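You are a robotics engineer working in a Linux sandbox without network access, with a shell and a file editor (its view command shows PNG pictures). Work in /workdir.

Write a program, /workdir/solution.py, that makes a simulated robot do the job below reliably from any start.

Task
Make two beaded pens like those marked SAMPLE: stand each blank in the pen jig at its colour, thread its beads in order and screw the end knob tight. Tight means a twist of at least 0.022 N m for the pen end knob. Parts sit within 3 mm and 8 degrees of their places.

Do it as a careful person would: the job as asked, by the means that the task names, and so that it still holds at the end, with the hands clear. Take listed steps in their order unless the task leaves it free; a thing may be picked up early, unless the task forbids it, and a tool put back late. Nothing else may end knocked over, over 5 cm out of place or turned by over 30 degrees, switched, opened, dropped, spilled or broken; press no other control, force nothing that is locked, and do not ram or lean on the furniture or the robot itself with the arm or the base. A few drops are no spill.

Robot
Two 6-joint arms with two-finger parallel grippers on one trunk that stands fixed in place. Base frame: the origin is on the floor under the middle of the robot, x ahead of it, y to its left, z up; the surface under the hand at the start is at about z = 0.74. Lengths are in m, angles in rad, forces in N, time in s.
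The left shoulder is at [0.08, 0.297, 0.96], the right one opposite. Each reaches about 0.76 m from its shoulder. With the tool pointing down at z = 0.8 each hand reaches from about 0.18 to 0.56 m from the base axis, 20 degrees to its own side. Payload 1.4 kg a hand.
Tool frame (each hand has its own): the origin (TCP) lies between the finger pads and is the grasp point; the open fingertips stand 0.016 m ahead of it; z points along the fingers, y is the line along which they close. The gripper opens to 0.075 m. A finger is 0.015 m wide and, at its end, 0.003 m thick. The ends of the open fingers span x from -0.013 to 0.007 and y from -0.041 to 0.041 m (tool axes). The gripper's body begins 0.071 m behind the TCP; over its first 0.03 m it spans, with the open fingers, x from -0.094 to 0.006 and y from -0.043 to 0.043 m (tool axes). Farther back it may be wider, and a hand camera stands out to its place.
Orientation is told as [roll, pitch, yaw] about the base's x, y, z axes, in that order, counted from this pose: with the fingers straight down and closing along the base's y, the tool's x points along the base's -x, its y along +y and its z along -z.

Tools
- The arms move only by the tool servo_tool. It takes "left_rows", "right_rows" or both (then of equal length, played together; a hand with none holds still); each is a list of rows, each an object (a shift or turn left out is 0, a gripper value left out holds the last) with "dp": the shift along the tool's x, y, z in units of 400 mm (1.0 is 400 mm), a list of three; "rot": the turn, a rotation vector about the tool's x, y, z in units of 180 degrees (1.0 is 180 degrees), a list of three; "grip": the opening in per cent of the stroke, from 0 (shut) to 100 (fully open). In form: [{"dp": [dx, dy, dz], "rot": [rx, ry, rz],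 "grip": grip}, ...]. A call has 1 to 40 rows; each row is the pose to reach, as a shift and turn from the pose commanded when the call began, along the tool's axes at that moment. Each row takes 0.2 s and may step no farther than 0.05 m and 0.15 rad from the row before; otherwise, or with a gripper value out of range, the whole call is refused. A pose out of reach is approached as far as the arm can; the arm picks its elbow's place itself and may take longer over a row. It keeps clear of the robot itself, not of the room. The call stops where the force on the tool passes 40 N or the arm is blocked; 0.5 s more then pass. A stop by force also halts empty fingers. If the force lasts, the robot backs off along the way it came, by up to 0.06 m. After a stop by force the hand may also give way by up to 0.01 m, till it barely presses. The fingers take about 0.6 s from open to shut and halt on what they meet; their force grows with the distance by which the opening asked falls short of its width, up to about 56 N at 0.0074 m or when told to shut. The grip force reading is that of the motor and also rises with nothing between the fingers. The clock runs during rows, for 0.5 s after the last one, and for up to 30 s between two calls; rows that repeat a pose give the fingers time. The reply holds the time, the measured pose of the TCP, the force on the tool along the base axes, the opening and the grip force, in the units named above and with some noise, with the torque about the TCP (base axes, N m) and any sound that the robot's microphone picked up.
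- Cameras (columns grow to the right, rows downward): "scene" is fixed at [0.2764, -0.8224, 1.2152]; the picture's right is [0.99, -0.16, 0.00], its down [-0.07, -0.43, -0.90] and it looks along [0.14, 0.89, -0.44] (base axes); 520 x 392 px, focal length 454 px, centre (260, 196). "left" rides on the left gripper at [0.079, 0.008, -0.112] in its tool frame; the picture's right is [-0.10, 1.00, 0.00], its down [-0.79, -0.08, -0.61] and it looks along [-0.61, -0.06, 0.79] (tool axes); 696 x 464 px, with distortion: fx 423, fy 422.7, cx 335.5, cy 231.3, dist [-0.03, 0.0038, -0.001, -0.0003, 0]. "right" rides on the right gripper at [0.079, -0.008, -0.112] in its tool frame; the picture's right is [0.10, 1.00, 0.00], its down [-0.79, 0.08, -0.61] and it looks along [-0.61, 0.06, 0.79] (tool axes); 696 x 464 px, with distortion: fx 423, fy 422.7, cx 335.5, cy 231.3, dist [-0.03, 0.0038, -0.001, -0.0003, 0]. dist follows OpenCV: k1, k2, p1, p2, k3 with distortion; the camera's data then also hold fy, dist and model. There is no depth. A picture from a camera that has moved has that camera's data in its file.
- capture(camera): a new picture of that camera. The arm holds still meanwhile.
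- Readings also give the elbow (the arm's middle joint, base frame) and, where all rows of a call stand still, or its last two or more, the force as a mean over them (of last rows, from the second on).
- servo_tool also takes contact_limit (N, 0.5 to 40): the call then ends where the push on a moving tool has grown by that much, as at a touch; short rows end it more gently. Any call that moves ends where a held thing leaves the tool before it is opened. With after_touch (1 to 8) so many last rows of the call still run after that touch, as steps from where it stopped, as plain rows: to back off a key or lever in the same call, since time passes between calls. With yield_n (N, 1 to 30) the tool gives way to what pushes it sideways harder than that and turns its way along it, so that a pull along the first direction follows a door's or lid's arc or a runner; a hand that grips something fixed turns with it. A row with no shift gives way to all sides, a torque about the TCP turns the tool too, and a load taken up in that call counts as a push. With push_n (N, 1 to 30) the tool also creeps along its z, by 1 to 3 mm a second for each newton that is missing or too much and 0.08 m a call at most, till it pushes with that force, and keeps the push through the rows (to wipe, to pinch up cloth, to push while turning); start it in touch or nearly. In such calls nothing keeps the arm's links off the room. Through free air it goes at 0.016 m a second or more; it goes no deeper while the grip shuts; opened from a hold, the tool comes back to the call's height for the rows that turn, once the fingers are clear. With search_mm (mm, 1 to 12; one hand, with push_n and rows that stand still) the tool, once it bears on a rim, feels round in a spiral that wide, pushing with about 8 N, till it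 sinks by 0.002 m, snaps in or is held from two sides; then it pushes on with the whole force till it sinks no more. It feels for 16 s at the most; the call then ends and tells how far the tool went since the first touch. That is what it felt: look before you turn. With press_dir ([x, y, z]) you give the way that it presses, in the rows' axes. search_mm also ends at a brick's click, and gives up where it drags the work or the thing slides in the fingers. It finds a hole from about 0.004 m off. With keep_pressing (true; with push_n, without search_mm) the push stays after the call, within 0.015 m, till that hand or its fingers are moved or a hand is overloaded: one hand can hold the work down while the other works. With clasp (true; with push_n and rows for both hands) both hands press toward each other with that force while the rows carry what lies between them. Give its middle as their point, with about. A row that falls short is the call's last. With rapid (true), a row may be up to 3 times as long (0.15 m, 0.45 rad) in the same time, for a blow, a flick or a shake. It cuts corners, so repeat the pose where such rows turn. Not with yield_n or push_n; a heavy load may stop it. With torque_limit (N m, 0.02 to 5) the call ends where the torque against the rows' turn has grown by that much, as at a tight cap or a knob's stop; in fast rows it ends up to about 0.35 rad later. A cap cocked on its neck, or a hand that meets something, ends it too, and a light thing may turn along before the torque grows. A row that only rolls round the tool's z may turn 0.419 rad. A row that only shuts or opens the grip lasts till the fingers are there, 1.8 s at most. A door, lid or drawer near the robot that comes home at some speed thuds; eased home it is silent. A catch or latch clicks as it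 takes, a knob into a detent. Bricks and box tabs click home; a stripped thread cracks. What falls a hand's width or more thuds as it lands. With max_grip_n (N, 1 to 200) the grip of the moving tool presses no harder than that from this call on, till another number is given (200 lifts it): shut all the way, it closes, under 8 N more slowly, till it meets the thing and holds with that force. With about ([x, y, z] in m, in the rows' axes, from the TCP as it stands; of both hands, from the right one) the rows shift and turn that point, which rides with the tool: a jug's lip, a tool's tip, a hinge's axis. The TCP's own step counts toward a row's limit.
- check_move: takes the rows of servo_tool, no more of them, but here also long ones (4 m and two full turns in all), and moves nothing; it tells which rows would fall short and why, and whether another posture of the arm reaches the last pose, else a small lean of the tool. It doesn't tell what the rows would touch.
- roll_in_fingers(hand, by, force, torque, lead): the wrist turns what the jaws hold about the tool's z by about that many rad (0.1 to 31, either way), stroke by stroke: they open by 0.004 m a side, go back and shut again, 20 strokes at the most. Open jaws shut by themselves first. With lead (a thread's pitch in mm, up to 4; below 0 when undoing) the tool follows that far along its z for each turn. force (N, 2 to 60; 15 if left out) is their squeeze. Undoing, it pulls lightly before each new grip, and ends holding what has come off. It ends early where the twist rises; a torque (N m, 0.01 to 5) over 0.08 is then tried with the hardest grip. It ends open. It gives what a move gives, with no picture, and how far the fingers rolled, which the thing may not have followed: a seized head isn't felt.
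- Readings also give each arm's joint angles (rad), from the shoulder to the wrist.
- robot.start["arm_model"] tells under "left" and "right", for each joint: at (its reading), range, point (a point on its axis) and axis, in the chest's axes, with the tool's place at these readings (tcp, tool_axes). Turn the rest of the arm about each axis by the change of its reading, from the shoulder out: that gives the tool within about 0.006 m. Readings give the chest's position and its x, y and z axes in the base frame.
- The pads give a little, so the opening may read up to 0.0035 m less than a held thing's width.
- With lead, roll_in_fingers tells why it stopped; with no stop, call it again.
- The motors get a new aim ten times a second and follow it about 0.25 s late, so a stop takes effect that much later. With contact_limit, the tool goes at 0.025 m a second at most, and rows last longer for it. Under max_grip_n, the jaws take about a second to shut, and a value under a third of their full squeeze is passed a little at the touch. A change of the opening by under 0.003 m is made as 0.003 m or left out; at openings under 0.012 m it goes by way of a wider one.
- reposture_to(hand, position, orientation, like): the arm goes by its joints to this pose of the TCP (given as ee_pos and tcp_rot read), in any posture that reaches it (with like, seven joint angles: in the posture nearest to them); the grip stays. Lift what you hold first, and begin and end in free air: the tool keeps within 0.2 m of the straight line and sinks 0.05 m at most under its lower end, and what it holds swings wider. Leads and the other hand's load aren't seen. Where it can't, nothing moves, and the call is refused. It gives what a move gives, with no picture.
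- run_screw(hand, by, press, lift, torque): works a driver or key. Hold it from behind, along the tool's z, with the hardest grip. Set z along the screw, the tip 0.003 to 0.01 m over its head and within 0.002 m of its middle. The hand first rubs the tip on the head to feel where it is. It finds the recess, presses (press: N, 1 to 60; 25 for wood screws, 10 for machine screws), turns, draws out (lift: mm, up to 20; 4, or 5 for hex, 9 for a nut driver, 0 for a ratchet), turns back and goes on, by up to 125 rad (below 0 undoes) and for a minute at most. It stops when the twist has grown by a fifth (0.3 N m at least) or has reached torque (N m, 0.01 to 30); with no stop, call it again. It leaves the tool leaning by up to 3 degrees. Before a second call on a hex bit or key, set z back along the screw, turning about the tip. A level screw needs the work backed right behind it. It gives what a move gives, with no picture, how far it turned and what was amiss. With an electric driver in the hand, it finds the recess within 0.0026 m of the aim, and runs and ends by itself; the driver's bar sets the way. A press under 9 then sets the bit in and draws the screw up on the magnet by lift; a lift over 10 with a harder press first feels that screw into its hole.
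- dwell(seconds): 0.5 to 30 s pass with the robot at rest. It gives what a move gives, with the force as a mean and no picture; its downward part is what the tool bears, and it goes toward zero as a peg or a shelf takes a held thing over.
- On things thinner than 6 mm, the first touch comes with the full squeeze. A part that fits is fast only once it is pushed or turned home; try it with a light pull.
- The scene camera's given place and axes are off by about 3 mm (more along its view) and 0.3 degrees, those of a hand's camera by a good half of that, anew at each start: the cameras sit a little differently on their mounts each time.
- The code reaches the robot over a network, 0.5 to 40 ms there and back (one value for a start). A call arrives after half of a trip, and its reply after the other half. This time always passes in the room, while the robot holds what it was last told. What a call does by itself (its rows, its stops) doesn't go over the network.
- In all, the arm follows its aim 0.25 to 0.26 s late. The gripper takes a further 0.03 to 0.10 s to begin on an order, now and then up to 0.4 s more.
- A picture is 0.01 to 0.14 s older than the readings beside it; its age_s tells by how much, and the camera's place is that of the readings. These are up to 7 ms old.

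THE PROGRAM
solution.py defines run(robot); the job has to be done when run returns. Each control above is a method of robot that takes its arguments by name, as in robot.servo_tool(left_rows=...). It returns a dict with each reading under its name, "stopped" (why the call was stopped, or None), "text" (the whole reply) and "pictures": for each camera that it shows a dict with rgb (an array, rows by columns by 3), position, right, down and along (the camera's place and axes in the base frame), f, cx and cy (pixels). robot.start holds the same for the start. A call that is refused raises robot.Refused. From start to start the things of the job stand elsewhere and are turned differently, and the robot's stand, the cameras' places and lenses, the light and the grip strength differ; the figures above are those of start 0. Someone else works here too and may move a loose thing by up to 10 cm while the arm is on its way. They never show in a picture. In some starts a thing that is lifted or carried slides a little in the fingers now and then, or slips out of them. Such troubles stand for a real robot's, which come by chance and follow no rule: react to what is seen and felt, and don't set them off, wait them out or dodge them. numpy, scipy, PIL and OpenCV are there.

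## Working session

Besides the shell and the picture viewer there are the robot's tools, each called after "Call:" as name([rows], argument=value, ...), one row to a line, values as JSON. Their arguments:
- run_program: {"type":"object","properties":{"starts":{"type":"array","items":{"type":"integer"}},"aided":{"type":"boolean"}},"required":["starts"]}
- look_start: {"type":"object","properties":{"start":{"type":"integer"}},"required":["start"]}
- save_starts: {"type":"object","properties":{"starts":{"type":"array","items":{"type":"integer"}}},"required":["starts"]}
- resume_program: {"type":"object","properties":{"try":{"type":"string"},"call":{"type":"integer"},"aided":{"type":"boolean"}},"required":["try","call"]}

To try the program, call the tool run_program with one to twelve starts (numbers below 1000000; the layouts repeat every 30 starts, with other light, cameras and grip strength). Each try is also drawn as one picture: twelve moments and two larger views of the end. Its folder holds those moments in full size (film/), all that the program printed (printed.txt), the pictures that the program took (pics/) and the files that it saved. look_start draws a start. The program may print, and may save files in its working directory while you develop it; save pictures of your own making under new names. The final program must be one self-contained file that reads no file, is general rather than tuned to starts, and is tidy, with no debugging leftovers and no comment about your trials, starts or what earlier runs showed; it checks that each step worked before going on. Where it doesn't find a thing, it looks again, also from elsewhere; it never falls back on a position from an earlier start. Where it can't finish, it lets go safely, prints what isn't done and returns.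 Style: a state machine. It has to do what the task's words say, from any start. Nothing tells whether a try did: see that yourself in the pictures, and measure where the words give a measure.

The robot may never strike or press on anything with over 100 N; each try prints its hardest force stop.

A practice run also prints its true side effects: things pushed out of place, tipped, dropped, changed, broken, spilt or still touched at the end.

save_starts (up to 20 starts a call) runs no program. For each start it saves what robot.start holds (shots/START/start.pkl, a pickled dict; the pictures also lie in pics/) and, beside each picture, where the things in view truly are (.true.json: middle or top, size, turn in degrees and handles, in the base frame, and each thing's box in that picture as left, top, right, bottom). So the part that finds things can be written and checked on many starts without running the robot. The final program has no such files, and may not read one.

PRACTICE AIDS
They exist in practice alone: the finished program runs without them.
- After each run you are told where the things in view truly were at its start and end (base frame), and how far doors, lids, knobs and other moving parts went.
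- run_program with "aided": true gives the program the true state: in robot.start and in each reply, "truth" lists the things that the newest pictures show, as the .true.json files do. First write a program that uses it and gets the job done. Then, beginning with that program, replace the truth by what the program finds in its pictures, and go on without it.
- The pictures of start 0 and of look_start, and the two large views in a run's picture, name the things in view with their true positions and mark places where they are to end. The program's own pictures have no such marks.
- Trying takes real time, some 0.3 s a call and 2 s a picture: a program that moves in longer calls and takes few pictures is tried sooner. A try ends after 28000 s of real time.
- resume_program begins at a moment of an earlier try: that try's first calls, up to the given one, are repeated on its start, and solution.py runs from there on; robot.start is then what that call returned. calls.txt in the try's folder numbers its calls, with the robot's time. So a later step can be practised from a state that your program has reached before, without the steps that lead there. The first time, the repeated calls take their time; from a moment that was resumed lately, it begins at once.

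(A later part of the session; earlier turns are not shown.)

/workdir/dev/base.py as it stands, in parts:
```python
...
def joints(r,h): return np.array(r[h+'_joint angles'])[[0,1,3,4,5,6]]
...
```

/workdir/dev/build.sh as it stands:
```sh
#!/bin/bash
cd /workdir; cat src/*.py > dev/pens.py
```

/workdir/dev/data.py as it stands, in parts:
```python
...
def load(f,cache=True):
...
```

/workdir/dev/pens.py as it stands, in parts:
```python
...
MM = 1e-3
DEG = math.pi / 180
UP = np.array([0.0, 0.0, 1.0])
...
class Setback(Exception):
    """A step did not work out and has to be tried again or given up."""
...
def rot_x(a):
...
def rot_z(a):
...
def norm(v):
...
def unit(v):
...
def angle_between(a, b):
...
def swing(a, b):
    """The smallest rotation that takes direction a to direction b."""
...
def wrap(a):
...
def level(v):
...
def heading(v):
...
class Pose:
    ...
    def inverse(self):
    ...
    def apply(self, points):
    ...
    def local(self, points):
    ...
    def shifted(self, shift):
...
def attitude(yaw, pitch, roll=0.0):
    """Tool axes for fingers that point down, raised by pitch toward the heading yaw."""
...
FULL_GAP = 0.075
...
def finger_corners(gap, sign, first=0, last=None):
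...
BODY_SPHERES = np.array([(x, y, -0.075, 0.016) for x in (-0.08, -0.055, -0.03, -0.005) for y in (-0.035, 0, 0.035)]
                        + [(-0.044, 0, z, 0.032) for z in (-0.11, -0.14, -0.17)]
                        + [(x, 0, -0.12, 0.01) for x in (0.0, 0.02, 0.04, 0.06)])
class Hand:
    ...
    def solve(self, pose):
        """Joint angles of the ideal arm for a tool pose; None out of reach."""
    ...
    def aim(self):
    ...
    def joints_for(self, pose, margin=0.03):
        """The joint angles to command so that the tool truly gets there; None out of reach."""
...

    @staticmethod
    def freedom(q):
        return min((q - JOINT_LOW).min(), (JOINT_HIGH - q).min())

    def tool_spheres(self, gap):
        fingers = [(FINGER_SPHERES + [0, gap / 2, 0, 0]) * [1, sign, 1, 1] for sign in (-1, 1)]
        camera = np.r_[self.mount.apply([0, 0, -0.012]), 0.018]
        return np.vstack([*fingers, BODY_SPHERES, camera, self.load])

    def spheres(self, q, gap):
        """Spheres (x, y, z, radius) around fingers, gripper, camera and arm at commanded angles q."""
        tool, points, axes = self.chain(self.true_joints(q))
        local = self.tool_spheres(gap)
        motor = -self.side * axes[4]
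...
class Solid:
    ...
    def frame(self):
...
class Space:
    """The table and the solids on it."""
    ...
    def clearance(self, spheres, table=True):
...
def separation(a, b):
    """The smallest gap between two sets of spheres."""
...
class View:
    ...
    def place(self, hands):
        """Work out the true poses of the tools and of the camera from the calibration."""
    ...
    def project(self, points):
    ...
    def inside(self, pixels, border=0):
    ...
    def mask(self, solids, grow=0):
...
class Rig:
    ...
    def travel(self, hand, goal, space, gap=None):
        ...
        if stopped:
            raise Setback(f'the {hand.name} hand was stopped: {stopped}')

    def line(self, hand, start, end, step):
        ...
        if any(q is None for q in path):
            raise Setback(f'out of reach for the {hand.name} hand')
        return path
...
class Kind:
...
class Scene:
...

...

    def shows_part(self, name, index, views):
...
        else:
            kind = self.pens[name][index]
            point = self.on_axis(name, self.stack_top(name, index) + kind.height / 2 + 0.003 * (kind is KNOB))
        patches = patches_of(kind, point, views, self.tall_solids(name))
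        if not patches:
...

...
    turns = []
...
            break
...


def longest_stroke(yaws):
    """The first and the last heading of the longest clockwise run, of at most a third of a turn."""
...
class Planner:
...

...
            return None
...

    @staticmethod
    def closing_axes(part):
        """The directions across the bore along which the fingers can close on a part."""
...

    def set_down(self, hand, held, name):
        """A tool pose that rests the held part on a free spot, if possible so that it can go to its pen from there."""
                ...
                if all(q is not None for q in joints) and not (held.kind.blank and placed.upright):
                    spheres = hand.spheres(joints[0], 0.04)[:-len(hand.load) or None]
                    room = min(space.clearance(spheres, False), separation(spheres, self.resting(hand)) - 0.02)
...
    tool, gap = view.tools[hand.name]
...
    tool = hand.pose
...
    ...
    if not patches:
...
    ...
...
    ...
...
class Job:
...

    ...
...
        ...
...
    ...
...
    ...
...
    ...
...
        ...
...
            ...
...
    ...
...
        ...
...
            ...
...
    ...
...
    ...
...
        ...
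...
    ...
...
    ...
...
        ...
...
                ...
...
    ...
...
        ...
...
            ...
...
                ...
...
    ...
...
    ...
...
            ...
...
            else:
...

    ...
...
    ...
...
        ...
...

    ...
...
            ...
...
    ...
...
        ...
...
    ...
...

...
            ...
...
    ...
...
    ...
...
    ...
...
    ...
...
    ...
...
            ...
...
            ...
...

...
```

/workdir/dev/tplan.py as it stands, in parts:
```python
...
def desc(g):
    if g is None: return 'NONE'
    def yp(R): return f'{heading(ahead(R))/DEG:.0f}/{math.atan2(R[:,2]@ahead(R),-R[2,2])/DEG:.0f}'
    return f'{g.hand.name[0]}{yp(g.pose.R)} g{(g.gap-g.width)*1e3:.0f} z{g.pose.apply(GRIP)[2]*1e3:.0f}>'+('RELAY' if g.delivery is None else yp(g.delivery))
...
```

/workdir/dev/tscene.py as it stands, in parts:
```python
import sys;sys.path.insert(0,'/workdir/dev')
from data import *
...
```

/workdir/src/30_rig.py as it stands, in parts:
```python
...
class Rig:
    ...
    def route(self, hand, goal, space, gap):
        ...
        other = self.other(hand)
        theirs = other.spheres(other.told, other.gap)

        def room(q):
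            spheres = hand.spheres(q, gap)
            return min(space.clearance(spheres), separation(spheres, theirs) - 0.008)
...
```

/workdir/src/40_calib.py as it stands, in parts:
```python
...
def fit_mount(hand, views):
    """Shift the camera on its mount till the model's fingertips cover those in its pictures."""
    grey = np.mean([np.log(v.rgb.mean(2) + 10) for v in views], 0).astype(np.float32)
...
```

```bash
cd /workdir && sed -i 's/if share < 0.4 or count < 300:/if share < 0.18 or count < 250:/' src/40_calib.py && tail -14 src/40_calib.py && ls src && grep -n "but=\|not in but\|free=" src/*.py
cat > src/75_look.py <<'EOF'

# ---------------------------------------------------------------- close looks

NO_TURN = np.eye(3)
SIDEWAYS = np.diag([1.0, 1.0, 0.0])


def register(view, hand):
    """Shift a watching camera till the model of a hand's fingertips covers them. False if they do not show."""
    tool, gap = view.tools[hand.name]
    hidden = view.cover(2, but=[(hand.name, -1), (hand.name, 1)])
    patches = [Patch(view, tool, Kind('fingertip', BLACK, finger_corners(gap, sign, 0, 2), bores=(), cut=(-1,)), hidden, 0.014)
               for sign in (-1, 1)]
    fit = track(patches, tool, 0.01, trust=0.06, free=patches[0].frame.R @ SIDEWAYS)
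    shift = tool.p - fit.pose.p
    own, opening = view.tools[view.name]
    view.camera, view.tools[view.name] = view.camera.shifted(shift), (own.shifted(shift), opening)
    return fit.score > 0.3


def follow_held(part, hand, views):
    """Fit a part that a hand holds; its pose is given, and corrected, in the tool's axes."""
    tool = hand.pose
    prior = tool @ part.pose
    patches = []
    for view in views:
        far = 1 if tool.local(view.camera.p)[1] < 0 else -1
        patches.append(Patch(view, prior, part.kind, view.cover(1, but=[(hand.name, far)] * (view.name != hand.name)), 0.009))
    fit = track(patches, prior, 0.004, (0.02, 0.02, 0) if part.kind.blank else (0.08, 0.08, 0.05 * part.kind.square))
    part.pose, part.quality = tool.inverse() @ fit.pose, fit.quality
    return fit


def follow_loose(part, views, solids):
    """Fit a resting part again from the pictures of the hand that comes for it."""
    standing = part.kind.blank and part.upright
    kind = stub(part.kind) if standing else part.kind
    patches = patches_of(kind, part.pose.p, views, solids, margin=0.014)
    if not patches:
        raise Setback(f'the {kind.name} is hidden')
    tilt = 0 if part.upright else 0.08
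    fit = track(patches, part.pose, 0.008, (tilt, tilt, 0.08 * kind.square), 0.12)
    if fit.quality < kind.least:
        raise Setback(f'the {kind.name} is no longer where it was')
    return fit.pose


def lowered(kind, drop):
    """A kind of part about an origin that lies so far above its middle."""
    return dataclasses.replace(kind, points=kind.points - drop * UP, bores=())


def rod_marks(beads, free):
    """What shows of a pen near the rod's tip, as kinds with their origin at that tip."""
    marks = [Kind('rod', BRASS, lathe((1.5, -length / MM), (1.5, 0)), bores=(), cut=(-1,)) for length in (min(free, 0.03), 0.005)]
    return marks + [lowered(kind, free + kind.height / 2) for kind in beads[-1:] if free < 0.012]


def find_marks(marks, point, views, in_front=(), free=np.eye(3)):
    """Fit upright shapes that share one origin near a point; in_front are the corners of what may hide them."""
    prior = Pose(point, NO_TURN)
    patches = []
    for view in views:
        hidden = view.cover(1) | view.mask(in_front, 2)
        patches += [Patch(view, prior, kind, hidden, 0.011) for kind in marks]
    return track(patches, prior, 0.007, trust=0.08, free=free)
EOF
cat > src/80_job.py <<'EOF'

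# ---------------------------------------------------------------- the job

PATIENCE = 5            # setbacks of one step before its pen is given up
HOVER = 0.0035
SQUEEZE = 18.0
TWIST = 0.035           # N m at which a stroke on the knob ends; tight is 0.022
THREAD_PITCH = 0.5 * MM


class State(enum.Enum):
    SURVEY = 'survey'
    CHOOSE = 'choose'
    INSPECT = 'inspect'
    PICK = 'pick'
    SET_DOWN = 'set_down'
    STAND = 'stand'
    THREAD = 'thread'
    START_KNOB = 'start_knob'
    TIGHTEN = 'tighten'
    RECOVER = 'recover'
    FINISH = 'finish'
    DONE = 'done'


class Job:
    """The state machine. Each state is a method that returns the next state or raises a Setback."""

    def __init__(self, robot):
        self.rig = Rig(robot)
        self.scene = Scene()
        self.planner = Planner(self.rig, self.scene)
        self.state = State.SURVEY
        self.recipes = {}       # what each sample bears, from the collar up
        self.tight = set()
        self.setbacks = collections.Counter()
        self.step = None        # the pen in work, and how many parts it has; -1 before its blank stands
        self.part = None        # the loose part that is to be picked
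        self.hand = None
        self.held = None        # the part in that hand: its pose in tool axes, the end that goes first at -z
        self.facing = None      # the tool's axes for bringing it to the jig
        self.exits = {}         # the shift that takes a hand out of a narrow place
        self.tours = 0

    def advance(self):
        try:
            self.state = getattr(self, self.state.value)()
        except (Setback, self.rig.robot.Refused) as trouble:
            print(f'{self.state.value}: {trouble}')
            self.setbacks[self.step] += 1
            hopeless = self.setbacks[self.step] > PATIENCE + 2 or self.setbacks[None] >= PATIENCE
            self.state = State.DONE if self.state is State.FINISH else State.FINISH if hopeless else State.RECOVER

    # ------------------------------------------------------------ states

    def survey(self):
        """Look the table over with both hands; the first time, also calibrate and read the samples."""
        rig, scene = self.rig, self.scene
        views = self.tour()
        if not self.recipes:
            calibrate(rig.hands, views)
            scene.find_fixtures(views)
        scene.find_loose(views)
        if not self.recipes:
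            self.recipes = {name: scene.read_sample(name, self.look_at(origin + 0.075 * UP, (10, 22), (0.2, 0.25, 0.3), 0.045) + views)
                            + [KNOB] for name, origin in scene.samples.items()}
        return State.CHOOSE

    def choose(self):
        """Both blanks come first, then all beads, then the knobs."""
        steps = [(name, len(self.scene.pens[name]) if name in self.scene.pens else -1) for name in BLANKS if name not in self.tight]
        steps = [step for step in steps if self.setbacks[step] < PATIENCE]
        if not steps:
            return State.FINISH

        def urgency(step):
            left = len(self.recipes[step[0]]) - step[1]
            return step[1] >= 0, left <= 1, self.setbacks[step], left

        self.step = min(steps, key=urgency)
        return State.TIGHTEN if self.step[1] == len(self.recipes[self.step[0]]) else State.INSPECT

    def inspect(self):
        """Look closely at the likeliest part till one proves to be of the wanted kind."""
        scene, kind = self.scene, self.wanted
        group = next((group for group in LOOKALIKES if kind in group), (kind,))
        guesses = [part for part in scene.parts if part.kind is kind or part.kind in group and not part.checked]
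        if not guesses:
            raise Setback(f'no {kind.name} is in view')
        guess = max(guesses, key=lambda part: (part.kind is kind, part.quality))
        views = self.look_at(guess.pose.p + 0.02 * UP * (kind.blank and guess.upright), (35, 50, 65), (0.17, 0.2, 0.24), 0.025)
        scene.parts.remove(guess)
        found = [scene.locate_blank(guess, views)] if kind.blank else [scene.locate(k, guess.pose.p, views) for k in group]
        self.part = max(filter(None, found), key=lambda part: part.claim, default=None)
        if self.part is None:
            if guess.quality > 1.0:
                raise Setback(f'the {guess.kind.name} is no longer where it was')
            return State.INSPECT
        self.part.checked = True
        scene.parts.append(self.part)
        return State.PICK if self.part.kind is kind else State.INSPECT

    def pick(self):
        rig, scene, part = self.rig, self.scene, self.part
        grasp = self.planner.grasp(part, self.name)
        if grasp is None:
            raise Setback(f'the fingers cannot get at the {part.kind.name}')
        hand = self.hand = grasp.hand
        self.park(rig.other(hand))
        hold = Pose(np.zeros(3), part.pose.R).inverse() @ grasp.pose
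        standing = part.kind.blank and part.upright
        entry = 0.025 * UP - 0.05 * ahead(grasp.pose.R) if standing else 0.05 * UP
        self.go(hand, (part.pose @ hold).shifted(entry), grasp.gap)
        views = [rig.look(hand.name)]
        solids = scene.tall_solids(part)
        self.exits[hand] = entry
        rig.settle(hand, (follow_loose(part, views, solids) @ hold).shifted(0.022 * UP), 0.0015, 0.008, 1)
        views.append(rig.look(hand.name))
        part.pose = follow_loose(part, views, solids)
        rig.settle(hand, part.pose @ hold, 0.0008, 0.012, 4)
        views.append(rig.look(hand.name))
        seat = hand.pose.inverse() @ follow_loose(part, views, solids)
        rig.grip(hand, 0, max_grip_n=SQUEEZE)
        if abs(hand.gap + MM - grasp.width) > 0.003:
            rig.grip(hand, grasp.gap)
            raise Setback(f'the fingers did not close on the {part.kind.name} as expected')
        scene.parts.remove(part)
        seat = seat.shifted([0, -seat.apply(hold.apply(GRIP) * UP)[1], 0])
        self.take(Part(part.kind, Pose(seat.p, seat.R @ rot_x(math.pi * (grasp.end > 0)))))
        self.exits[hand] = lift_of(part) * UP
        self.withdraw(hand)
        self.check_hold([rig.look(hand.name)])
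        self.facing = self.planner.facing(hand, self.held, self.name)
        if self.facing is None:
            return State.SET_DOWN
        return State.STAND if part.kind.blank else State.START_KNOB if part.kind is KNOB else State.THREAD

    def set_down(self):
        """Rest the held part on the table, to be grasped anew."""
        rig, hand = self.rig, self.hand
        pose, placed = self.planner.set_down(hand, self.held, self.name)
        self.park(rig.other(hand))
        self.go(hand, pose.shifted(0.04 * UP))
        rig.settle(hand, pose.shifted(0.007 * UP), 0.002, tries=2)
        self.exits[hand] = 0.05 * UP
        rig.glide(hand, hand.aim.shifted(-0.009 * UP), step=0.002)
        self.let_go()
        self.scene.parts.append(placed)
        self.setbacks[self.step] += 0.5
        return State.CHOOSE

    def stand(self):
        """Stand the held blank in the jig."""
        rig, scene, hand, name = self.rig, self.scene, self.hand, self.name
        hole = scene.holes[name]
        posts = self.bring(hole, hole + 0.035 * UP, (22, 34))
        for height in (0.01, 0.007, 0.007):
            rig.settle(hand, self.hover(hole, height), 0.001, tries=4)
            views = self.watch(posts)
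            hole = find_marks([RINGS[name]], hole, views[1:] or views, [self.outline]).pose.p
            if norm((self.foot - hole)[:2]) < 0.0015:
                break
        depth = JIG_TOP - STANDING - BLANK_FOOT
        self.exits[hand] = 0.07 * UP
        rig.glide(hand, hand.aim.shifted((hole[2] - self.foot[2] - depth - 0.003) * UP), step=0.004, contact_limit=8)
        if hole[2] - self.foot[2] < depth - 0.015:
            raise Setback(f'the {name} blank did not go into the jig')
        scene.pens[name] = []
        self.exits[hand] = -0.055 * ahead(self.facing) + 0.01 * UP
        self.let_go()
        return self.check_pen()

    def thread(self):
        """Put the held bead on the rod, take it well down and let it slide the rest of the way."""
        hand, beads = self.hand, self.scene.pens[self.name]
        tip = self.put_on(0.0075, 0.004)
        depth = min(0.025, TIP - self.scene.stack_top(self.name) - 0.002)
        self.exits[hand] = 0.05 * UP
        self.rig.glide(hand, hand.aim.shifted((tip[2] - self.foot[2] - depth) * UP), step=0.004)
        beads.append(self.held.kind)
        self.exits[hand] = -BACK_OFF * ahead(self.facing) + 0.01 * UP
        self.let_go()
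        return self.check_pen()

    def start_knob(self):
        """Set the held knob on the rod and turn it till the thread bites, which a light pull proves."""
        rig, scene, hand, name = self.rig, self.scene, self.hand, self.name
        self.put_on(0.0055, 0.0)
        self.park(rig.other(hand))
        centre = (hand.pose @ self.held.pose).p
        yaws = headings_from(hand, hand.aim, centre, Space(scene.tall_solids(name)), self.planner.resting(hand))
        if rig.send({hand: [hand.joints_for(hand.aim.turned(rot_z(yaw), centre), 0) for yaw in yaws]}):
            raise Setback('the knob did not turn')
        seated, top = hand.aim, scene.pens[name][-1]
        below = hand.pose.local(find_marks([top], centre - (0.012 + top.height / 2) * UP, [rig.look(hand.name)], [self.outline]).pose.p)
        low = hand.pose.p[2]
        for _ in range(8):
            if hand.pose.p[2] < low + 0.006:
                rig.glide(hand, hand.aim.shifted(0.004 * UP), step=0.002)
        view = rig.look(hand.name)
        rise = hand.pose.p[2] - low
        left = find_marks([top], hand.pose.apply(below) - rise / 2 * UP, [view], [self.outline], np.diag([0.3, 0.3, 1.0])).pose.p
        if hand.pose.apply(below)[2] - left[2] > rise / 2:
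            self.setbacks[self.step] += 1
            self.withdraw(hand)
            if self.setbacks[self.step] < PATIENCE:
                return State.START_KNOB
            raise Setback('the knob does not take the thread')
        rig.glide(hand, seated, step=0.002)
        scene.pens[name].append(KNOB)
        self.exits[hand] = 0.035 * UP
        self.let_go()
        return State.CHOOSE

    def tighten(self):
        """One hand holds the barrel while the other turns the knob, stroke by stroke, till the twist ends two strokes."""
        rig, scene, name = self.rig, self.scene, self.name
        hand, pitch, first, last, hold = self.planner.screwing(name)
        self.park(hand)
        self.hold_barrel(rig.other(hand), hold)
        top = scene.pens[name][-2]
        marks = [lowered(top, 0.011 + top.height / 2), KNOB]
        centre = scene.on_axis(name, scene.stack_top(name, -1) + 0.011)

        def arc(start, end, rise):
            yaws = np.linspace(start, end, math.ceil(abs(end - start) / YAW_STEP) + 1)
            return [hand.joints_for(holding(centre + rise * UP, attitude(yaw, pitch)), 0) for yaw in yaws]

        self.go(hand, holding(centre + 0.03 * UP, attitude(last, pitch)), 0.028)
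        self.exits[hand] = 0.035 * UP
        views = []
        for start, end in ((last, last), (last, first)):
            rig.send({hand: arc(start, end, 0.03) + arc(end, end, 0.02)})
            views.append(rig.look(hand.name))
        fit = find_marks(marks, centre, views)
        if fit.quality < 0.5:
            raise Setback(f'the knob of the {name} pen is not seen')
        centre, yaw, turned, stops = fit.pose.p, first, 0.0, 0
        while stops < 2:
            if turned > 30 * math.pi:
                raise Setback(f'the knob of the {name} pen does not get tight')
            rig.send({hand: arc(yaw, first, 0.005) + arc(first, first, 0.003) + arc(first, first, 0.001)})
            rig.grip(hand, 0, max_grip_n=10)
            if abs(hand.gap + 0.5 * MM - 2 * KNOB.radius) > 0.002:
                rig.grip(hand, 0.028)
                raise Setback(f'the fingers did not close on the knob of the {name} pen')
            stopped = rig.send({hand: arc(first, last, 0.001)[1:]}, torque_limit=TWIST)
            yaw = first + wrap(heading(ahead(hand.aim.R)) - first)
            rig.grip(hand, 0.028)
            turned += max(first - yaw, 0.5)
            stops = stops + 1 if stopped and 'torque' in stopped and first - yaw < 0.7 * (first - last) else 0
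        self.withdraw(hand)
        self.park(hand)
        rig.grip(rig.other(hand), 0.04)
        self.tight.add(name)
        return State.CHOOSE

    def recover(self):
        """Get the hands free, see what the pen in work still bears, and look the table over again."""
        rig = self.rig
        if self.held and self.hand.gap < 0.002:
            self.take(None)
        for hand in rig.hands:
            if not (self.held and hand is self.hand) and hand.gap < 0.022:
                rig.grip(hand, 0.034)
        for hand in rig.hands:
            self.withdraw(hand)
        if self.held:
            return State.SET_DOWN
        if self.step and self.name in self.scene.pens:
            self.take_stock()
        return State.SURVEY

    def finish(self):
        for hand in self.rig.hands:
            self.withdraw(hand)
        if self.held:
            self.set_down()
        for hand in self.rig.hands:
            self.park(hand)
        return State.DONE

    def report(self):
        for name in BLANKS:
            if name not in self.scene.pens:
                print(f'Not done: the {name} blank does not stand in the jig.')
            elif name not in self.tight:
                missing = ', '.join(kind.name for kind in self.recipes[name][len(self.scene.pens[name]):])
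                print(f'Not done: the {name} pen ' + (f'lacks {missing}.' if missing else 'is not screwed tight.'))
            else:
                print(f'The {name} pen is done.')

    # ------------------------------------------------------------ moving

    @property
    def name(self):
        return self.step[0]

    @property
    def wanted(self):
        name, count = self.step
        return BLANKS[name] if count < 0 else self.recipes[name][count]

    def withdraw(self, hand):
        if hand in self.exits:
            stopped = self.rig.glide(hand, hand.aim.shifted(self.exits.pop(hand)), step=0.007)
            if stopped:
                raise Setback(f'the {hand.name} hand was stopped: {stopped}')

    def travel(self, hand, q, gap=None):
        self.withdraw(hand)
        if norm(q - hand.told) > 0.002:
            self.rig.travel(hand, q, self.scene.space(), gap)

    def go(self, hand, pose, gap=None):
        q = hand.joints_for(pose, 0)
        if q is None:
            raise Setback(f'out of reach for the {hand.name} hand')
        self.travel(hand, q, gap)

    def park(self, hand):
        self.travel(hand, hand.rest)

    def take(self, part):
        """Note what the working hand holds."""
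        self.held = part
        if part is None:
            self.hand.load = np.zeros((0, 4))
        elif part.kind.blank:
            self.hand.load = np.array([(*part.pose.apply(z * UP), 0.006) for z in np.arange(BLANK_FOOT + 0.005, BLANK_TIP, 0.009)])
        else:
            self.hand.load = np.array([(*part.pose.p, norm(part.kind.points).max())])

    def let_go(self):
        self.rig.grip(self.hand, self.hand.gap + 0.015)
        self.take(None)
        self.withdraw(self.hand)

    def hold_barrel(self, hand, hold):
        rig, name = self.rig, self.name
        origin = self.scene.on_axis(name, STANDING)
        entry = -0.045 * ahead(hold.R)
        self.go(hand, hold.shifted(entry), 0.036)
        seen = find_marks([stub(BLANKS[name])], origin, [rig.look(hand.name)], free=SIDEWAYS).pose.p
        self.exits[hand] = 1.2 * entry
        rig.glide(hand, hold.shifted(seen - origin), step=0.006)
        rig.settle(hand, hold.shifted(seen - origin), 0.001, 0.008, 3)
        rig.grip(hand, 0, max_grip_n=22)
        if abs(hand.gap + MM - 2 * BLANKS[name].radius) > 0.0025:
            raise Setback(f'the fingers did not close on the {name} barrel')

    # ------------------------------------------------------------ looking

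    def tour(self):
        """Pictures from both hands along the survey poses, turned a little differently each round."""
        rig = self.rig
        if self.tours:
            for hand in rig.hands:
                self.park(hand)
        turn = (0, 6, -6)[self.tours % 3]
        self.tours += 1

        def stop(hand, index):
            x, y, z, yaw, pitch, roll = SURVEY[(index + 7 * (hand is rig.right)) % len(SURVEY)]
            return hand.solve(Pose(np.array([x, y * hand.side, z]),
                                   attitude(*np.radians([(yaw + turn) * hand.side, pitch, roll * hand.side]))))

        views = []
        rig.move_together({rig.left: stop(rig.left, 0)}, {rig.left: FULL_GAP})
        for index in range(len(SURVEY)):
            if rig.move_together({hand: stop(hand, index) for hand in rig.hands}, dict.fromkeys(rig.hands, FULL_GAP)):
                raise Setback('a hand was stopped while looking round')
            views += [rig.look(hand.name) for hand in rig.hands]
        return views

    def look_at(self, point, slopes, ranges, spare, count=2):
        """Pictures of a point from different sides, at these slopes (degrees) and ranges."""
        rig = self.rig
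        views = []

        def merit(sight, reach):
            apart = min((angle_between(level(sight), level(point - view.camera.p)) for view in views), default=0)
            return min(apart, 1.4) - 4 * reach

        for hand in sorted(rig.hands, key=lambda hand: -hand.side * point[1]):
            self.park(rig.other(hand))
            self.withdraw(hand)
            while len(views) < count:
                posts = rig.viewpoints(hand, point, self.scene.space(), merit, ranges, np.radians(slopes), spare=spare)
                if not self.take_post(hand, posts):
                    break
                views.append(rig.look(hand.name))
            if len(views) == count:
                break
        if not views:
            raise Setback('there is no place to look from')
        return views

    def take_post(self, hand, posts):
        """Bring a hand to the next of these viewpoints to which there is a way."""
        for q in itertools.islice(posts, 6):
            if self.rig.route(hand, q, self.scene.space(), FULL_GAP):
                self.travel(hand, q, FULL_GAP)
                return True
        return False

    def check_hold(self, views):
        if self.hand.gap < 0.002 or follow_held(self.held, self.hand, views).quality < 0.6 * self.held.kind.least:
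            raise Setback(f'the {self.held.kind.name} is not held as it should be')

    def check_pen(self):
        """See with both hands that the last part is where it belongs."""
        views = [self.rig.look(hand.name) for hand in self.rig.hands]
        if not self.scene.shows_part(self.name, len(self.scene.pens[self.name]) - 1, views):
            self.take_stock()
            if len(self.scene.pens.get(self.name, [None] * 99)) != self.step[1] + 1:
                raise Setback(f'the {self.wanted.name} is not on its place')
        return State.CHOOSE

    def take_stock(self):
        """Look closely at the pen in work and strike out what it does not bear."""
        scene, name = self.scene, self.name
        views = self.look_at(scene.on_axis(name, scene.stack_top(name) - 0.01), (12, 25), (0.19, 0.23, 0.28), 0.025, 3)
        while name in scene.pens and scene.shows_part(name, len(scene.pens[name]) - 1, views) is False:
            if scene.pens[name]:
                scene.pens[name].pop()
            else:
                del scene.pens[name]

    # ------------------------------------------------------------ lining up

    @property
    def lead(self):
        """The end of the held part that goes first, in tool axes."""
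        kind = self.held.kind
        return self.held.pose.apply((BLANK_FOOT if kind.blank else -kind.height / 2) * UP)

    @property
    def foot(self):
        return self.hand.pose.apply(self.lead)

    @property
    def outline(self):
        return (self.hand.pose @ self.held.pose).apply(self.held.kind.points)

    def hover(self, spot, height):
        """The tool pose at which the held part stands upright this high over a spot."""
        R = swing(self.facing @ self.held.axis, UP) @ self.facing
        return Pose(spot + height * UP - R @ self.lead, R)

    def bring(self, spot, focus, slopes):
        """Carry the held part over a spot and set the other hand to watch. Returns further places to watch from."""
        rig, hand = self.rig, self.hand
        self.go(hand, self.hover(spot, 0.028))
        self.exits[hand] = 0.03 * UP
        forward = ahead(self.facing)

        def merit(sight, reach):
            return -2 * abs(abs(unit(level(sight)) @ forward) - 0.5) - 5 * reach

        posts = rig.viewpoints(rig.other(hand), focus, self.scene.space(), merit, (0.2, 0.24, 0.28, 0.34), np.radians(slopes),
                               hand.joints_for(self.hover(spot, 0), 0))
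        self.take_post(rig.other(hand), posts)
        return posts

    def watch(self, posts):
        """The working hand's picture and, if it shows the fingertips, the watching hand's; both correct the held part's pose."""
        rig, hand = self.rig, self.hand
        views = [rig.look(hand.name)]
        for _ in range(3):
            side = rig.look(rig.other(hand).name)
            if side.inside(side.project(hand.pose.p), 20) and register(side, hand):
                views.append(side)
                break
            if not self.take_post(rig.other(hand), itertools.islice(posts, 12, None, 4)):
                break
        self.check_hold(views)
        return views

    def put_on(self, dip, least):
        """Line the held part up with the rod and lower it by dip under the tip, of which it must sink least. Returns the tip."""
        rig, scene, hand, name = self.rig, self.scene, self.hand, self.name
        tip = scene.on_axis(name, TIP)
        marks = rod_marks(scene.pens[name], TIP - scene.stack_top(name))
        posts = self.bring(tip, tip, (3, 14, 26))
        for nudge in (0, 0, 1.2, -1.2, 2.4, -2.4):
            aside = nudge * MM * ahead(self.facing)
            rig.settle(hand, self.hover(tip, 0.013), 0.002, 0.008, 2)
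            tip = find_marks(marks, tip, self.watch(posts), [self.outline]).pose.p
            for _ in range(3):
                rig.settle(hand, self.hover(tip + aside, HOVER), 0.0005)
                tip = find_marks(marks, tip, self.watch(posts), [self.outline], SIDEWAYS).pose.p
                if norm((self.foot - tip - aside)[:2]) < 0.0009:
                    break
            if rig.glide(hand, hand.aim.shifted((tip[2] - self.foot[2] - dip) * UP), step=0.002):
                raise Setback(f'the {hand.name} hand was stopped at the rod')
            rod = find_marks(marks, tip, self.watch(posts), [self.outline], SIDEWAYS).pose.p
            if tip[2] - self.foot[2] > least and norm((self.foot - rod)[:2]) < 0.0022:
                return tip
            rig.glide(hand, hand.aim.shifted(0.03 * UP), step=0.005)
        raise Setback(f'the {self.held.kind.name} does not go on the rod')


def run(robot):
    job = Job(robot)
    while job.state is not State.DONE:
        job.advance()
    job.report()
EOF
python - <<'EOF'
def sub(f,a,b):
    s=open(f).read();assert s.count(a)==1,(f,a,s.count(a));open(f,'w').write(s.replace(a,b))
sub('src/70_plan.py','''def longest_stroke(yaws):''','''def headings_from(hand, pose, centre, space, theirs):
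    """The steps of a clockwise turn of the tool about an upright axis, as far as it is free, to a third of a turn."""
    turns = []
    for turn in -np.arange(1, 18) * YAW_STEP:
        q = hand.joints_for(pose.turned(rot_z(turn), centre), 0.07)
        if q is None or min(space.clearance(hand.spheres(q, 0.03)), separation(hand.spheres(q, 0.03), theirs)) < 0.003:
            break
        turns.append(turn)
    if not turns:
        raise Setback(f'the {hand.name} hand has no room to turn')
    return turns


def longest_stroke(yaws):''')
sub('src/70_plan.py','''    @staticmethod
    def closing_axes(part):''','''    def facing(self, hand, held, name):
        """The tool's axes for bringing a part, as it is held, to its pen; None if it has to be grasped anew."""
        x, y, z = held.axis
        pitch = math.atan2(-x, -z)
        if abs(y) > 0.25 or not PITCHES[0] - 0.1 < pitch < PITCHES[-1] + 0.1:
            return None
        best = self.delivery(hand, pitch, name, held.kind, held.pose.local(GRIP)[2])
        return best and best[1]

    @staticmethod
    def closing_axes(part):''')
sub('src/60_scene.py','''    def shows_part(self, name, index, views):
        """Whether the pictures show a pen's part where it belongs on the rod; None if they do not show that place."""
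        kind = self.pens[name][index]
        point = self.on_axis(name, self.stack_top(name, index) + kind.height / 2 + 0.003 * (kind is KNOB))
''','''    def locate_blank(self, guess, views):
        fit = fit_upright(stub(guess.kind), guess.pose.p, views, reach=0.009)
        return Part(guess.kind, fit.pose, fit.quality) if fit.quality > 0.7 else None

    def shows_part(self, name, index, views):
        """Whether the pictures show a pen's part, or at -1 its barrel, where it belongs; None if they do not show that place."""
        if index < 0:
            kind, point = stub(BLANKS[name]), self.on_axis(name, STANDING)
        else:
            kind = self.pens[name][index]
            point = self.on_axis(name, self.stack_top(name, index) + kind.height / 2 + 0.003 * (kind is KNOB))
''')
EOF
sh dev/build.sh && python -c "import sys;sys.path.insert(0,'dev');import pens" && wc -l dev/pens.py
```

```text
def calibrate(hands, views):
    for hand in hands:
        fit_mount(hand, [view for view in views if view.name == hand.name])
    share, count = fit_offsets(hands, views)
    if share < 0.18 or count < 250:
        raise Setback('the pictures do not fit together')
    for hand in hands:
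        fit_gain(hand, [view for view in views if view.name == hand.name])
    for view in views:
        view.place(hands)


00_head.py
10_geom.py
20_arm.py
30_rig.py
40_calib.py
50_parts.py
60_scene.py
70_plan.py
src/30_rig.py:75:    def cover(self, grow=0, but=()):
src/30_rig.py:79:            own = [finger_corners(gap, sign, i, i + 2) for sign in (-1, 1) if (name, sign) not in but
src/50_parts.py:252:def track(patches, prior, reach, turn=(0, 0, 0), trust=0.25, free=np.eye(3)):
2162 dev/pens.py
```

```bash
cd /workdir && ls runs/020_start0/pics | head -6; ls runs/020_start0/pics | wc -l; head -5 runs/020_start0/calls.txt; grep -c capture runs/020_start0/calls.txt; df -h /workdir | tail -1; du -sh runs
cat > dev/trace.py <<'EOF'
"""dev only: logging, recording and checkpoints around pens.py"""
import sys,pickle,io,os,time,traceback,functools,importlib.util,shutil
sys.path.insert(0,'/workdir/dev')
import pens as P
from pens import *
np.set_printoptions(precision=1,suppress=True,linewidth=220)
SING={'k:'+k.name:k for k in BEADS+[KNOB,HOLDER,BOARD]+list(BLANKS.values())+list(RINGS.values())};SING['ball']=BALL
BYID={id(v):k for k,v in SING.items()}
RGB={}
class Pk(pickle.Pickler):
    def persistent_id(s,o):
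        if id(o) in BYID: return BYID[id(o)]
        if id(o) in RGB: return ('rgb',RGB[id(o)][0])
        if isinstance(o,Proxy): return 'robot'
@functools.lru_cache(400)
def rgb_of(path): return np.ascontiguousarray(cv2.imread(path)[...,::-1])
class Un(pickle.Unpickler):
    robot=None
    def persistent_load(s,k):
        if k=='robot': return s.robot
        if isinstance(k,tuple):
            a=rgb_of(k[1]);RGB[id(a)]=(k[1],a);return a
        return SING[k]
def dumps(o): b=io.BytesIO();Pk(b).dump(o);return b.getvalue()
def loads(b,robot=None): u=Un(io.BytesIO(b));u.robot=robot;return u.load()
def events(d):
    f=open(d+'/events.pkl','rb')
    while True:
        try: yield pickle.load(f)
        except EOFError: return
class Proxy:
    def __init__(s,r): s.r=r;s.calls=0;s.start=r.start;s.Refused=r.Refused;s.truth=[];s.time=0
    def __getattr__(s,n):
        def f(**k):
            s.calls+=1;r=getattr(s.r,n)(**k);s.time=r.get('time',s.time)
            if n=='capture': s.truth=r.get('truth') or []
            if r.get('stopped'): print('   STOP',s.calls,r['stopped'][:110])
            for l in r.get('text','').split('\n'):
                if 'sound' in l or 'heard' in l: print('   SOUND',s.calls,l)
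            return r
        return f
def near(views,kind,p):
    key='knob' if kind is KNOB else kind.name.split()[0]+' pen' if 'blank' in kind.name else kind.name
    c=[t for v in views for t in getattr(v,'truth',[]) if key in t['name']]
    if not c: return '-'
    t=min(c[::-1],key=lambda t:norm(np.array(t['centre'])-p));c=np.array(t['centre'])-.033*UP*('blank' in kind.name)
    return f"e{(p-c)*1e3} T{t['tilt']}"
def tilt(R): return angle_between(R[:,2],UP)/DEG
def main(robot,resume=None,until=None,start=None):
    rb=Proxy(robot);os.makedirs('v',exist_ok=True);os.makedirs('ck',exist_ok=True);ev=open('events.pkl','wb');shutil.copy('/workdir/dev/pens.py','pens_used.py')
    look=Rig.look
    def mylook(self,name):
        v=look(self,name);v.truth=rb.truth;v.call=rb.calls;p=os.path.abspath(f'v/{rb.calls}.jpg')
        cv2.imwrite(p,v.rgb[...,::-1],[cv2.IMWRITE_JPEG_QUALITY,97,cv2.IMWRITE_JPEG_SAMPLING_FACTOR,cv2.IMWRITE_JPEG_SAMPLING_FACTOR_444]);RGB[id(v.rgb)]=(p,v.rgb);return v
    Rig.look=mylook
    def rec(owner,name,show):
        f=getattr(owner,name)
        def g(*a,**k):
            b=dumps((a,k));r=None
            try: r=f(*a,**k);return r
            finally:
                pickle.dump((rb.calls,job.state.value,name,b,dumps(r)),ev);ev.flush()
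                try: t=show(r,*a,**k) if r is not None else 'None'
                except Exception as e: t=repr(e)
                if t: print(f'   {rb.calls} {name}',t)
        setattr(owner,name,g)
    rec(P,'register',lambda r,v,h:f'{r}')
    rec(P,'follow_held',lambda r,p,h,vs:f'n{len(vs)} q{r.quality:.2f} seen{r.seen:.2f} loc{p.pose.p*1e3} tilt{tilt(r.pose.R):.1f} {near(vs,p.kind,r.pose.p)}')
    rec(P,'follow_loose',lambda r,p,vs,s:f'd{(r.p-p.pose.p)*1e3} {near(vs,p.kind,r.p)}')
    rec(P,'find_marks',lambda r,m,p,vs,*a,**k:f'{m[0].name} q{r.quality:.2f} seen{r.seen:.2f} d{(r.pose.p-p)*1e3} at{r.pose.p*1e3}'+(f' foot{(job.foot-r.pose.p)*1e3}' if job.held else ''))
    rec(Scene,'shows_part',lambda r,s,n,i,vs:f'{n} {i} {r}')
    rec(Scene,'read_sample',lambda r,s,n,vs:' '.join(k.name for k in r))
    rec(Scene,'find_loose',None)
    loc=Scene.locate
    rec(Scene,'locate_blank',lambda r,s,g,vs:f'q{r.quality:.2f} {near(vs,r.kind,r.pose.p)}')
    def myloc(s,k,p,vs):
        if len(vs)>5: return loc(s,k,p,vs)
        b=dumps(((s,k,p,vs),{}));r=loc(s,k,p,vs);pickle.dump((rb.calls,job.state.value,'locate',b,dumps(r)),ev)
        print(f'   {rb.calls} locate',k.name,r and f'q{r.quality:.2f} at{r.pose.p*1e3} tilt{tilt(r.pose.R):.0f} {near(vs,k,r.pose.p)}');return r
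    Scene.locate=myloc
    gr=Planner.grasp
    def mygr(s,p,n,direct_only=False):
        g=gr(s,p,n,direct_only)
        if not direct_only:
            def yp(R): return f'{heading(ahead(R))/DEG:.0f}/{math.atan2(R[:,2]@ahead(R),-R[2,2])/DEG:.0f}'
            print('   grasp',g and f'{g.hand.name} {yp(g.pose.R)} g{(g.gap-g.width)*1e3:.0f} z{g.pose.apply(GRIP)[2]*1e3:.0f}>'+('RELAY' if g.delivery is None else yp(g.delivery)))
        return g
    Planner.grasp=mygr
    st=Rig.settle
    def myst(s,h,g,*a,**k):
        c=rb.calls;st(s,h,g,*a,**k);print(f'   {rb.calls} settle n{rb.calls-c} miss{(h.pose.p-g.p)*1e3}')
    Rig.settle=myst
    gp=Rig.grip
    def mygp(s,h,gap,**k):
        gp(s,h,gap,**k)
        if gap==0: print(f'   {rb.calls} grip {h.gap*1e3:.1f} F{s.reply[h.name+"_grip_force"]} z{h.pose.apply(GRIP)[2]*1e3:.1f}')
    Rig.grip=mygp
    if resume:
        job,rb.calls=loads(open(resume,'rb').read(),rb);job.rig.note(robot.start)
    else: job=Job(rb)
    if start: start(job)
    t0=time.time();log=[]
    while job.state is not State.DONE:
        open(f'ck/{rb.calls}_{job.state.value}.pkl','wb').write(dumps((job,rb.calls)))
        if until and until(job): break
        if job.state is not State.CHOOSE: print(f'== {rb.calls} {job.state.value} {job.step} t{rb.time:.0f} real{time.time()-t0:.0f}',flush=True)
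        s=job.state;n=sum(job.setbacks.values());c=rb.calls
        try: job.advance()
        except Exception: traceback.print_exc(file=sys.stdout);break
        if sum(job.setbacks.values())>n: log.append(f'{c}:{s.value}{job.step}')
    job.report()
    print('\n'*12+'SUM calls',rb.calls,'t',int(rb.time),'real',int(time.time()-t0),'pens',{k:len(v) for k,v in job.scene.pens.items()},'tight',job.tight,'setbacks',log)
EOF
cat > solution.py <<'EOF'
import sys;sys.path.insert(0,'/workdir/dev')
import trace_dev
def run(robot):
    trace_dev.main(robot,until=lambda j:sum(j.setbacks.values())>=2 or (j.state.value=='choose' and sum(len(v) for v in j.scene.pens.values())>=2))
EOF
mv dev/trace.py dev/trace_dev.py; python -c "import solution"
```

```text
566_left.json
566_left.png
567_left.json
567_left.png
573_left.json
573_left.png
42
1 2.4 s servo_tool
2 6.0 s servo_tool
3 6.0 s capture
4 7.7 s servo_tool
5 7.8 s capture
170
/dev/vda        252G  3.1G   79G   4% /
1.5G	runs
```

Call:
run_program(starts=[0], aided=true)

```text
start 0: the program ran to its end; ended at 103 s after 70 calls; force stops 0; side effects: pen blank pink is still touched; picture: runs/021_start0/film.png
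truly, at the start (base frame, m): pink pen blank middle [0.628, 0.148, 0.827], turned -69.0 degrees; cream ball bead middle [0.507, -0.273, 0.756], turned -90.0 degrees; gold spacer bead middle [0.331, -0.286, 0.744], turned -99.0 degrees; red book bead middle [0.427, 0.199, 0.759], turned -85.0 degrees; gold spacer bead middle [0.435, -0.091, 0.744], turned 151.0 degrees; pink ball bead middle [0.433, 0.034, 0.748], turned 176.0 degrees; teal pen blank middle [0.606, 0.204, 0.827], turned -69.0 degrees; purple cube bead middle [0.431, 0.153, 0.755], turned -85.0 degrees; yellow daisy bead middle [0.397, -0.357, 0.745], turned 22.0 degrees; white barrel bead middle [0.39, -0.192, 0.75], turned 99.0 degrees; gold spacer bead middle [0.447, -0.168, 0.752], turned 131.0 degrees; green ball bead middle [0.623, 0.038, 0.748], turned 132.0 degrees; pen end knob middle [0.423, 0.244, 0.756], turned -85.0 degrees; pen end knob middle [0.383, 0.149, 0.756], turned -85.0 degrees; blue ball bead middle [0.375, 0.24, 0.756], turned -85.0 degrees; bead board middle [0.405, 0.174, 0.746], turned -85.0 degrees
truly, at the end (base frame, m): pink pen blank middle [0.627, 0.147, 0.892], turned -70.0 degrees; cream ball bead middle [0.507, -0.273, 0.756], turned -90.0 degrees; gold spacer bead middle [0.331, -0.286, 0.744], turned -99.0 degrees; red book bead middle [0.427, 0.199, 0.759], turned -85.0 degrees; gold spacer bead middle [0.435, -0.091, 0.744], turned 151.0 degrees; pink ball bead middle [0.433, 0.034, 0.748], turned 176.0 degrees; teal pen blank middle [0.606, 0.203, 0.827], turned -71.0 degrees; purple cube bead middle [0.431, 0.153, 0.755], turned -85.0 degrees; yellow daisy bead middle [0.397, -0.357, 0.745], turned 22.0 degrees; white barrel bead middle [0.39, -0.192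, 0.75], turned 99.0 degrees; gold spacer bead middle [0.447, -0.168, 0.752], turned 131.0 degrees; green ball bead middle [0.623, 0.038, 0.748], turned 132.0 degrees; pen end knob middle [0.383, 0.149, 0.756], turned -85.0 degrees; pen blank holder middle [0.616, 0.174, 0.76], turned -71.0 degrees; letter e block middle [0.52, 0.335, 0.752], turned -89.0 degrees; bead board middle [0.405, 0.174, 0.746], turned -85.0 degrees
== 0 survey None t0 real0
   43 find_loose None
   48 read_sample cream ball gold spacer red book gold spacer pink ball
   52 read_sample purple cube yellow daisy white barrel gold spacer green ball
== 52 inspect ('pink', -1) t68 real75
   57 locate_blank q1.48 e[-0.7  2.4 -0.9] T0
== 57 pick ('pink', -1) t82 real84
   grasp right 30/65 g26 z24>34/65
   60 follow_loose d[ 2.1 -0.8 -0.2] e[ 1.4  1.6 -1.1] T0
   61 settle n1 miss[-0.4  2.9  6.1]
   62 follow_loose d[ 1.5 -0.1 -0.1] e[ 0.8  2.3 -1. ] T0
   66 settle n4 miss[-1.4  0.3 -1.9]
   67 follow_loose d[0.5 0.3 0. ] e[ 1.3  2.7 -1. ] T0
   68 grip 11.2 F21.2 z811.5
   70 follow_held n1 q1.89 seen0.74 loc[19.5  0.3 21.1] tilt1.2 e[-0.1  2.7 -4.6] T2
== 70 set_down ('pink', -1) t103 real100
set_down: no free spot for the pink blank
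== 70 recover ('pink', -1) t103 real100
== 70 set_down ('pink', -1) t103 real100
set_down: no free spot for the pink blank
Not done: the pink blank does not stand in the jig.
Not done: the teal blank does not stand in the jig.












SUM calls 70 t 102 real 100 pens {} tight set() setbacks ["70:set_down('pink', -1)", "70:set_down('pink', -1)"]
```

```bash
cd /workdir && rm -f tmp/a.png; cat > dev/m.py <<'EOF'
import sys,cv2,numpy as np,glob
# m.py run cols scale calls...   (upright hand pictures of a traced run)
run=glob.glob(f'/workdir/runs/{sys.argv[1]}*')[0];cols,sc=int(sys.argv[2]),float(sys.argv[3]);ims=[]
have=sorted(int(f.split('/')[-1][:-4]) for f in glob.glob(run+'/v/*.jpg'));calls=[]
for a in sys.argv[4:]:
    lo,hi=(a.split('-')*2)[:2];calls+=[c for c in have if int(lo)<=c<=int(hi)]
for c in calls:
    im=cv2.resize(cv2.imread(f'{run}/v/{c}.jpg')[::-1,::-1],None,fx=sc,fy=sc,interpolation=cv2.INTER_CUBIC if sc>1 else cv2.INTER_AREA)
    cv2.putText(im,str(c),(4,16),0,.55,(0,255,255),1);ims.append(im)
while len(ims)%cols: ims.append(ims[0]*0)
cv2.imwrite('/workdir/tmp/a.png',np.vstack([np.hstack(ims[i:i+cols]) for i in range(0,len(ims),cols)]))
EOF
python dev/m.py 021 4 0.55 44-70; tail -12 runs/021_start0/calls.txt
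```

```text
59 90.6 s servo_tool
60 90.6 s capture
61 92.2 s servo_tool
62 92.2 s capture
63 93.6 s servo_tool
64 94.9 s servo_tool
65 96.2 s servo_tool
66 97.5 s servo_tool
67 97.5 s capture
68 100.2 s servo_tool
69 102.9 s servo_tool
70 102.9 s capture
```

View /workdir/tmp/a.png

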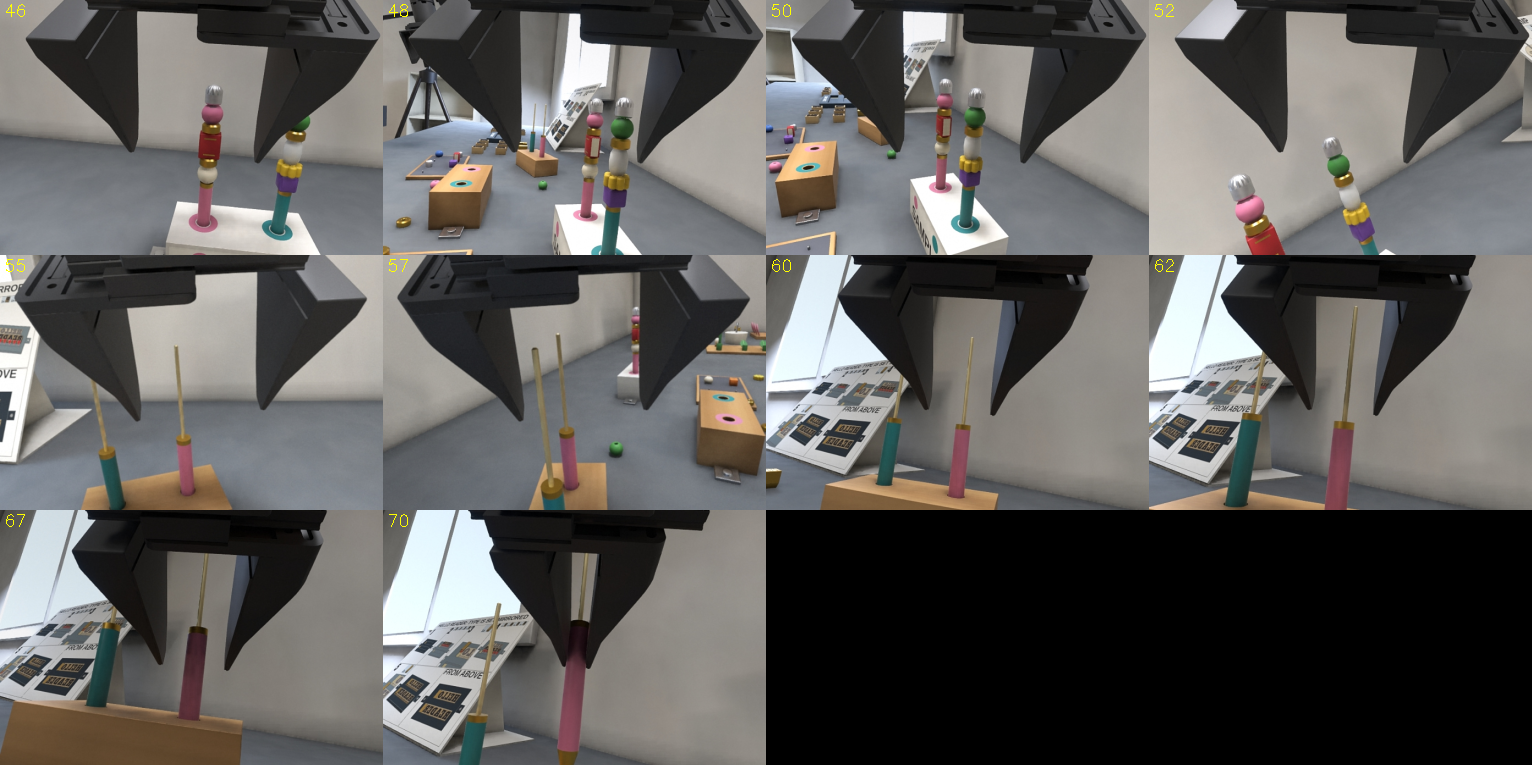

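```bash
cd /workdir && cat > dev/ed.py <<'EOF'
def sub(f,a,b,n=1):
    import glob
    f=glob.glob(f'/workdir/src/{f}*')[0] if f[0].isdigit() else f
    s=open(f).read();assert s.count(a)==n,(f,a,s.count(a));open(f,'w').write(s.replace(a,b))
EOF
cat > dev/go.sh <<'EOF'
#!/bin/bash
# go.sh [checkpoint|-] [until-expression]
cd /workdir; sh dev/build.sh
R=None; [ -n "$1" ] && [ "$1" != "-" ] && R="'$(ls /workdir/runs/$1)'"
cat > solution.py <<EOT
import sys;sys.path.insert(0,'/workdir/dev')
import trace_dev
def run(robot):
    trace_dev.main(robot,resume=$R,until=lambda j:${2:-False})
EOT
python -c "import solution"
EOF
python - <<'EOF'
import sys;sys.path.insert(0,'/workdir/dev')
from ed import sub
sub('20','''    def tool_spheres(self, gap):''','''    def tool_spheres(self, gap):''')
sub('20','return np.vstack([*fingers, BODY_SPHERES, camera, self.load])','return np.vstack([*fingers, BODY_SPHERES, camera])')
sub('20','''    def spheres(self, q, gap):''','''    def spheres(self, q, gap, loaded=False):''')
sub('20','local = self.tool_spheres(gap)','local = np.vstack([self.tool_spheres(gap), self.load[:loaded * len(self.load)]])')
sub('30','''        theirs = other.spheres(other.told, other.gap)

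        def room(q):
            spheres = hand.spheres(q, gap)''','''        theirs = other.spheres(other.told, other.gap, loaded=True)

        def room(q):
            spheres = hand.spheres(q, gap, loaded=True)''')
sub('70','hand.spheres(joints[0], 0.04)[:-len(hand.load) or None]','hand.spheres(joints[0], 0.04)')
sub('80','''        seat = hand.pose.inverse() @ follow_loose(part, views, solids)
        rig.grip(hand, 0, max_grip_n=SQUEEZE)
''','''        part.pose = follow_loose(part, views, solids)
        rig.grip(hand, 0, max_grip_n=SQUEEZE)
''')
sub('80','''        scene.parts.remove(part)
        seat =''','''        scene.parts.remove(part)
        seat = hand.pose.inverse() @ part.pose
        seat =''')
sub('/workdir/dev/trace_dev.py','''    Rig.look=mylook
''','''    Rig.look=mylook
    mv=open('moves.txt','w');send=Rig.send
    def mysend(s,paths,gaps=None,**o):
        r=send(s,paths,gaps,**o)
        for h in paths: print(rb.calls,h.name[0],len(paths[h]),'t%.1f'%rb.time,'grip',h.pose.apply(GRIP)*1e3,'lag',(h.pose.apply(GRIP)-h.aim.apply(GRIP))*1e3,'dq',np.round((h.read-h.told)/DEG,2).tolist(),'gap%.1f'%(h.gap*1e3),'F',s.reply[h.name+'_contact_force'],o or '',file=mv,flush=True)
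        return r
    Rig.send=mysend
''')
EOF
sh dev/go.sh 021_start0/ck/57_pick.pkl "sum(j.setbacks.values())>=2 or (j.state.value=='choose' and sum(len(v) for v in j.scene.pens.values())>=2)"
```

```text
(no output)
```

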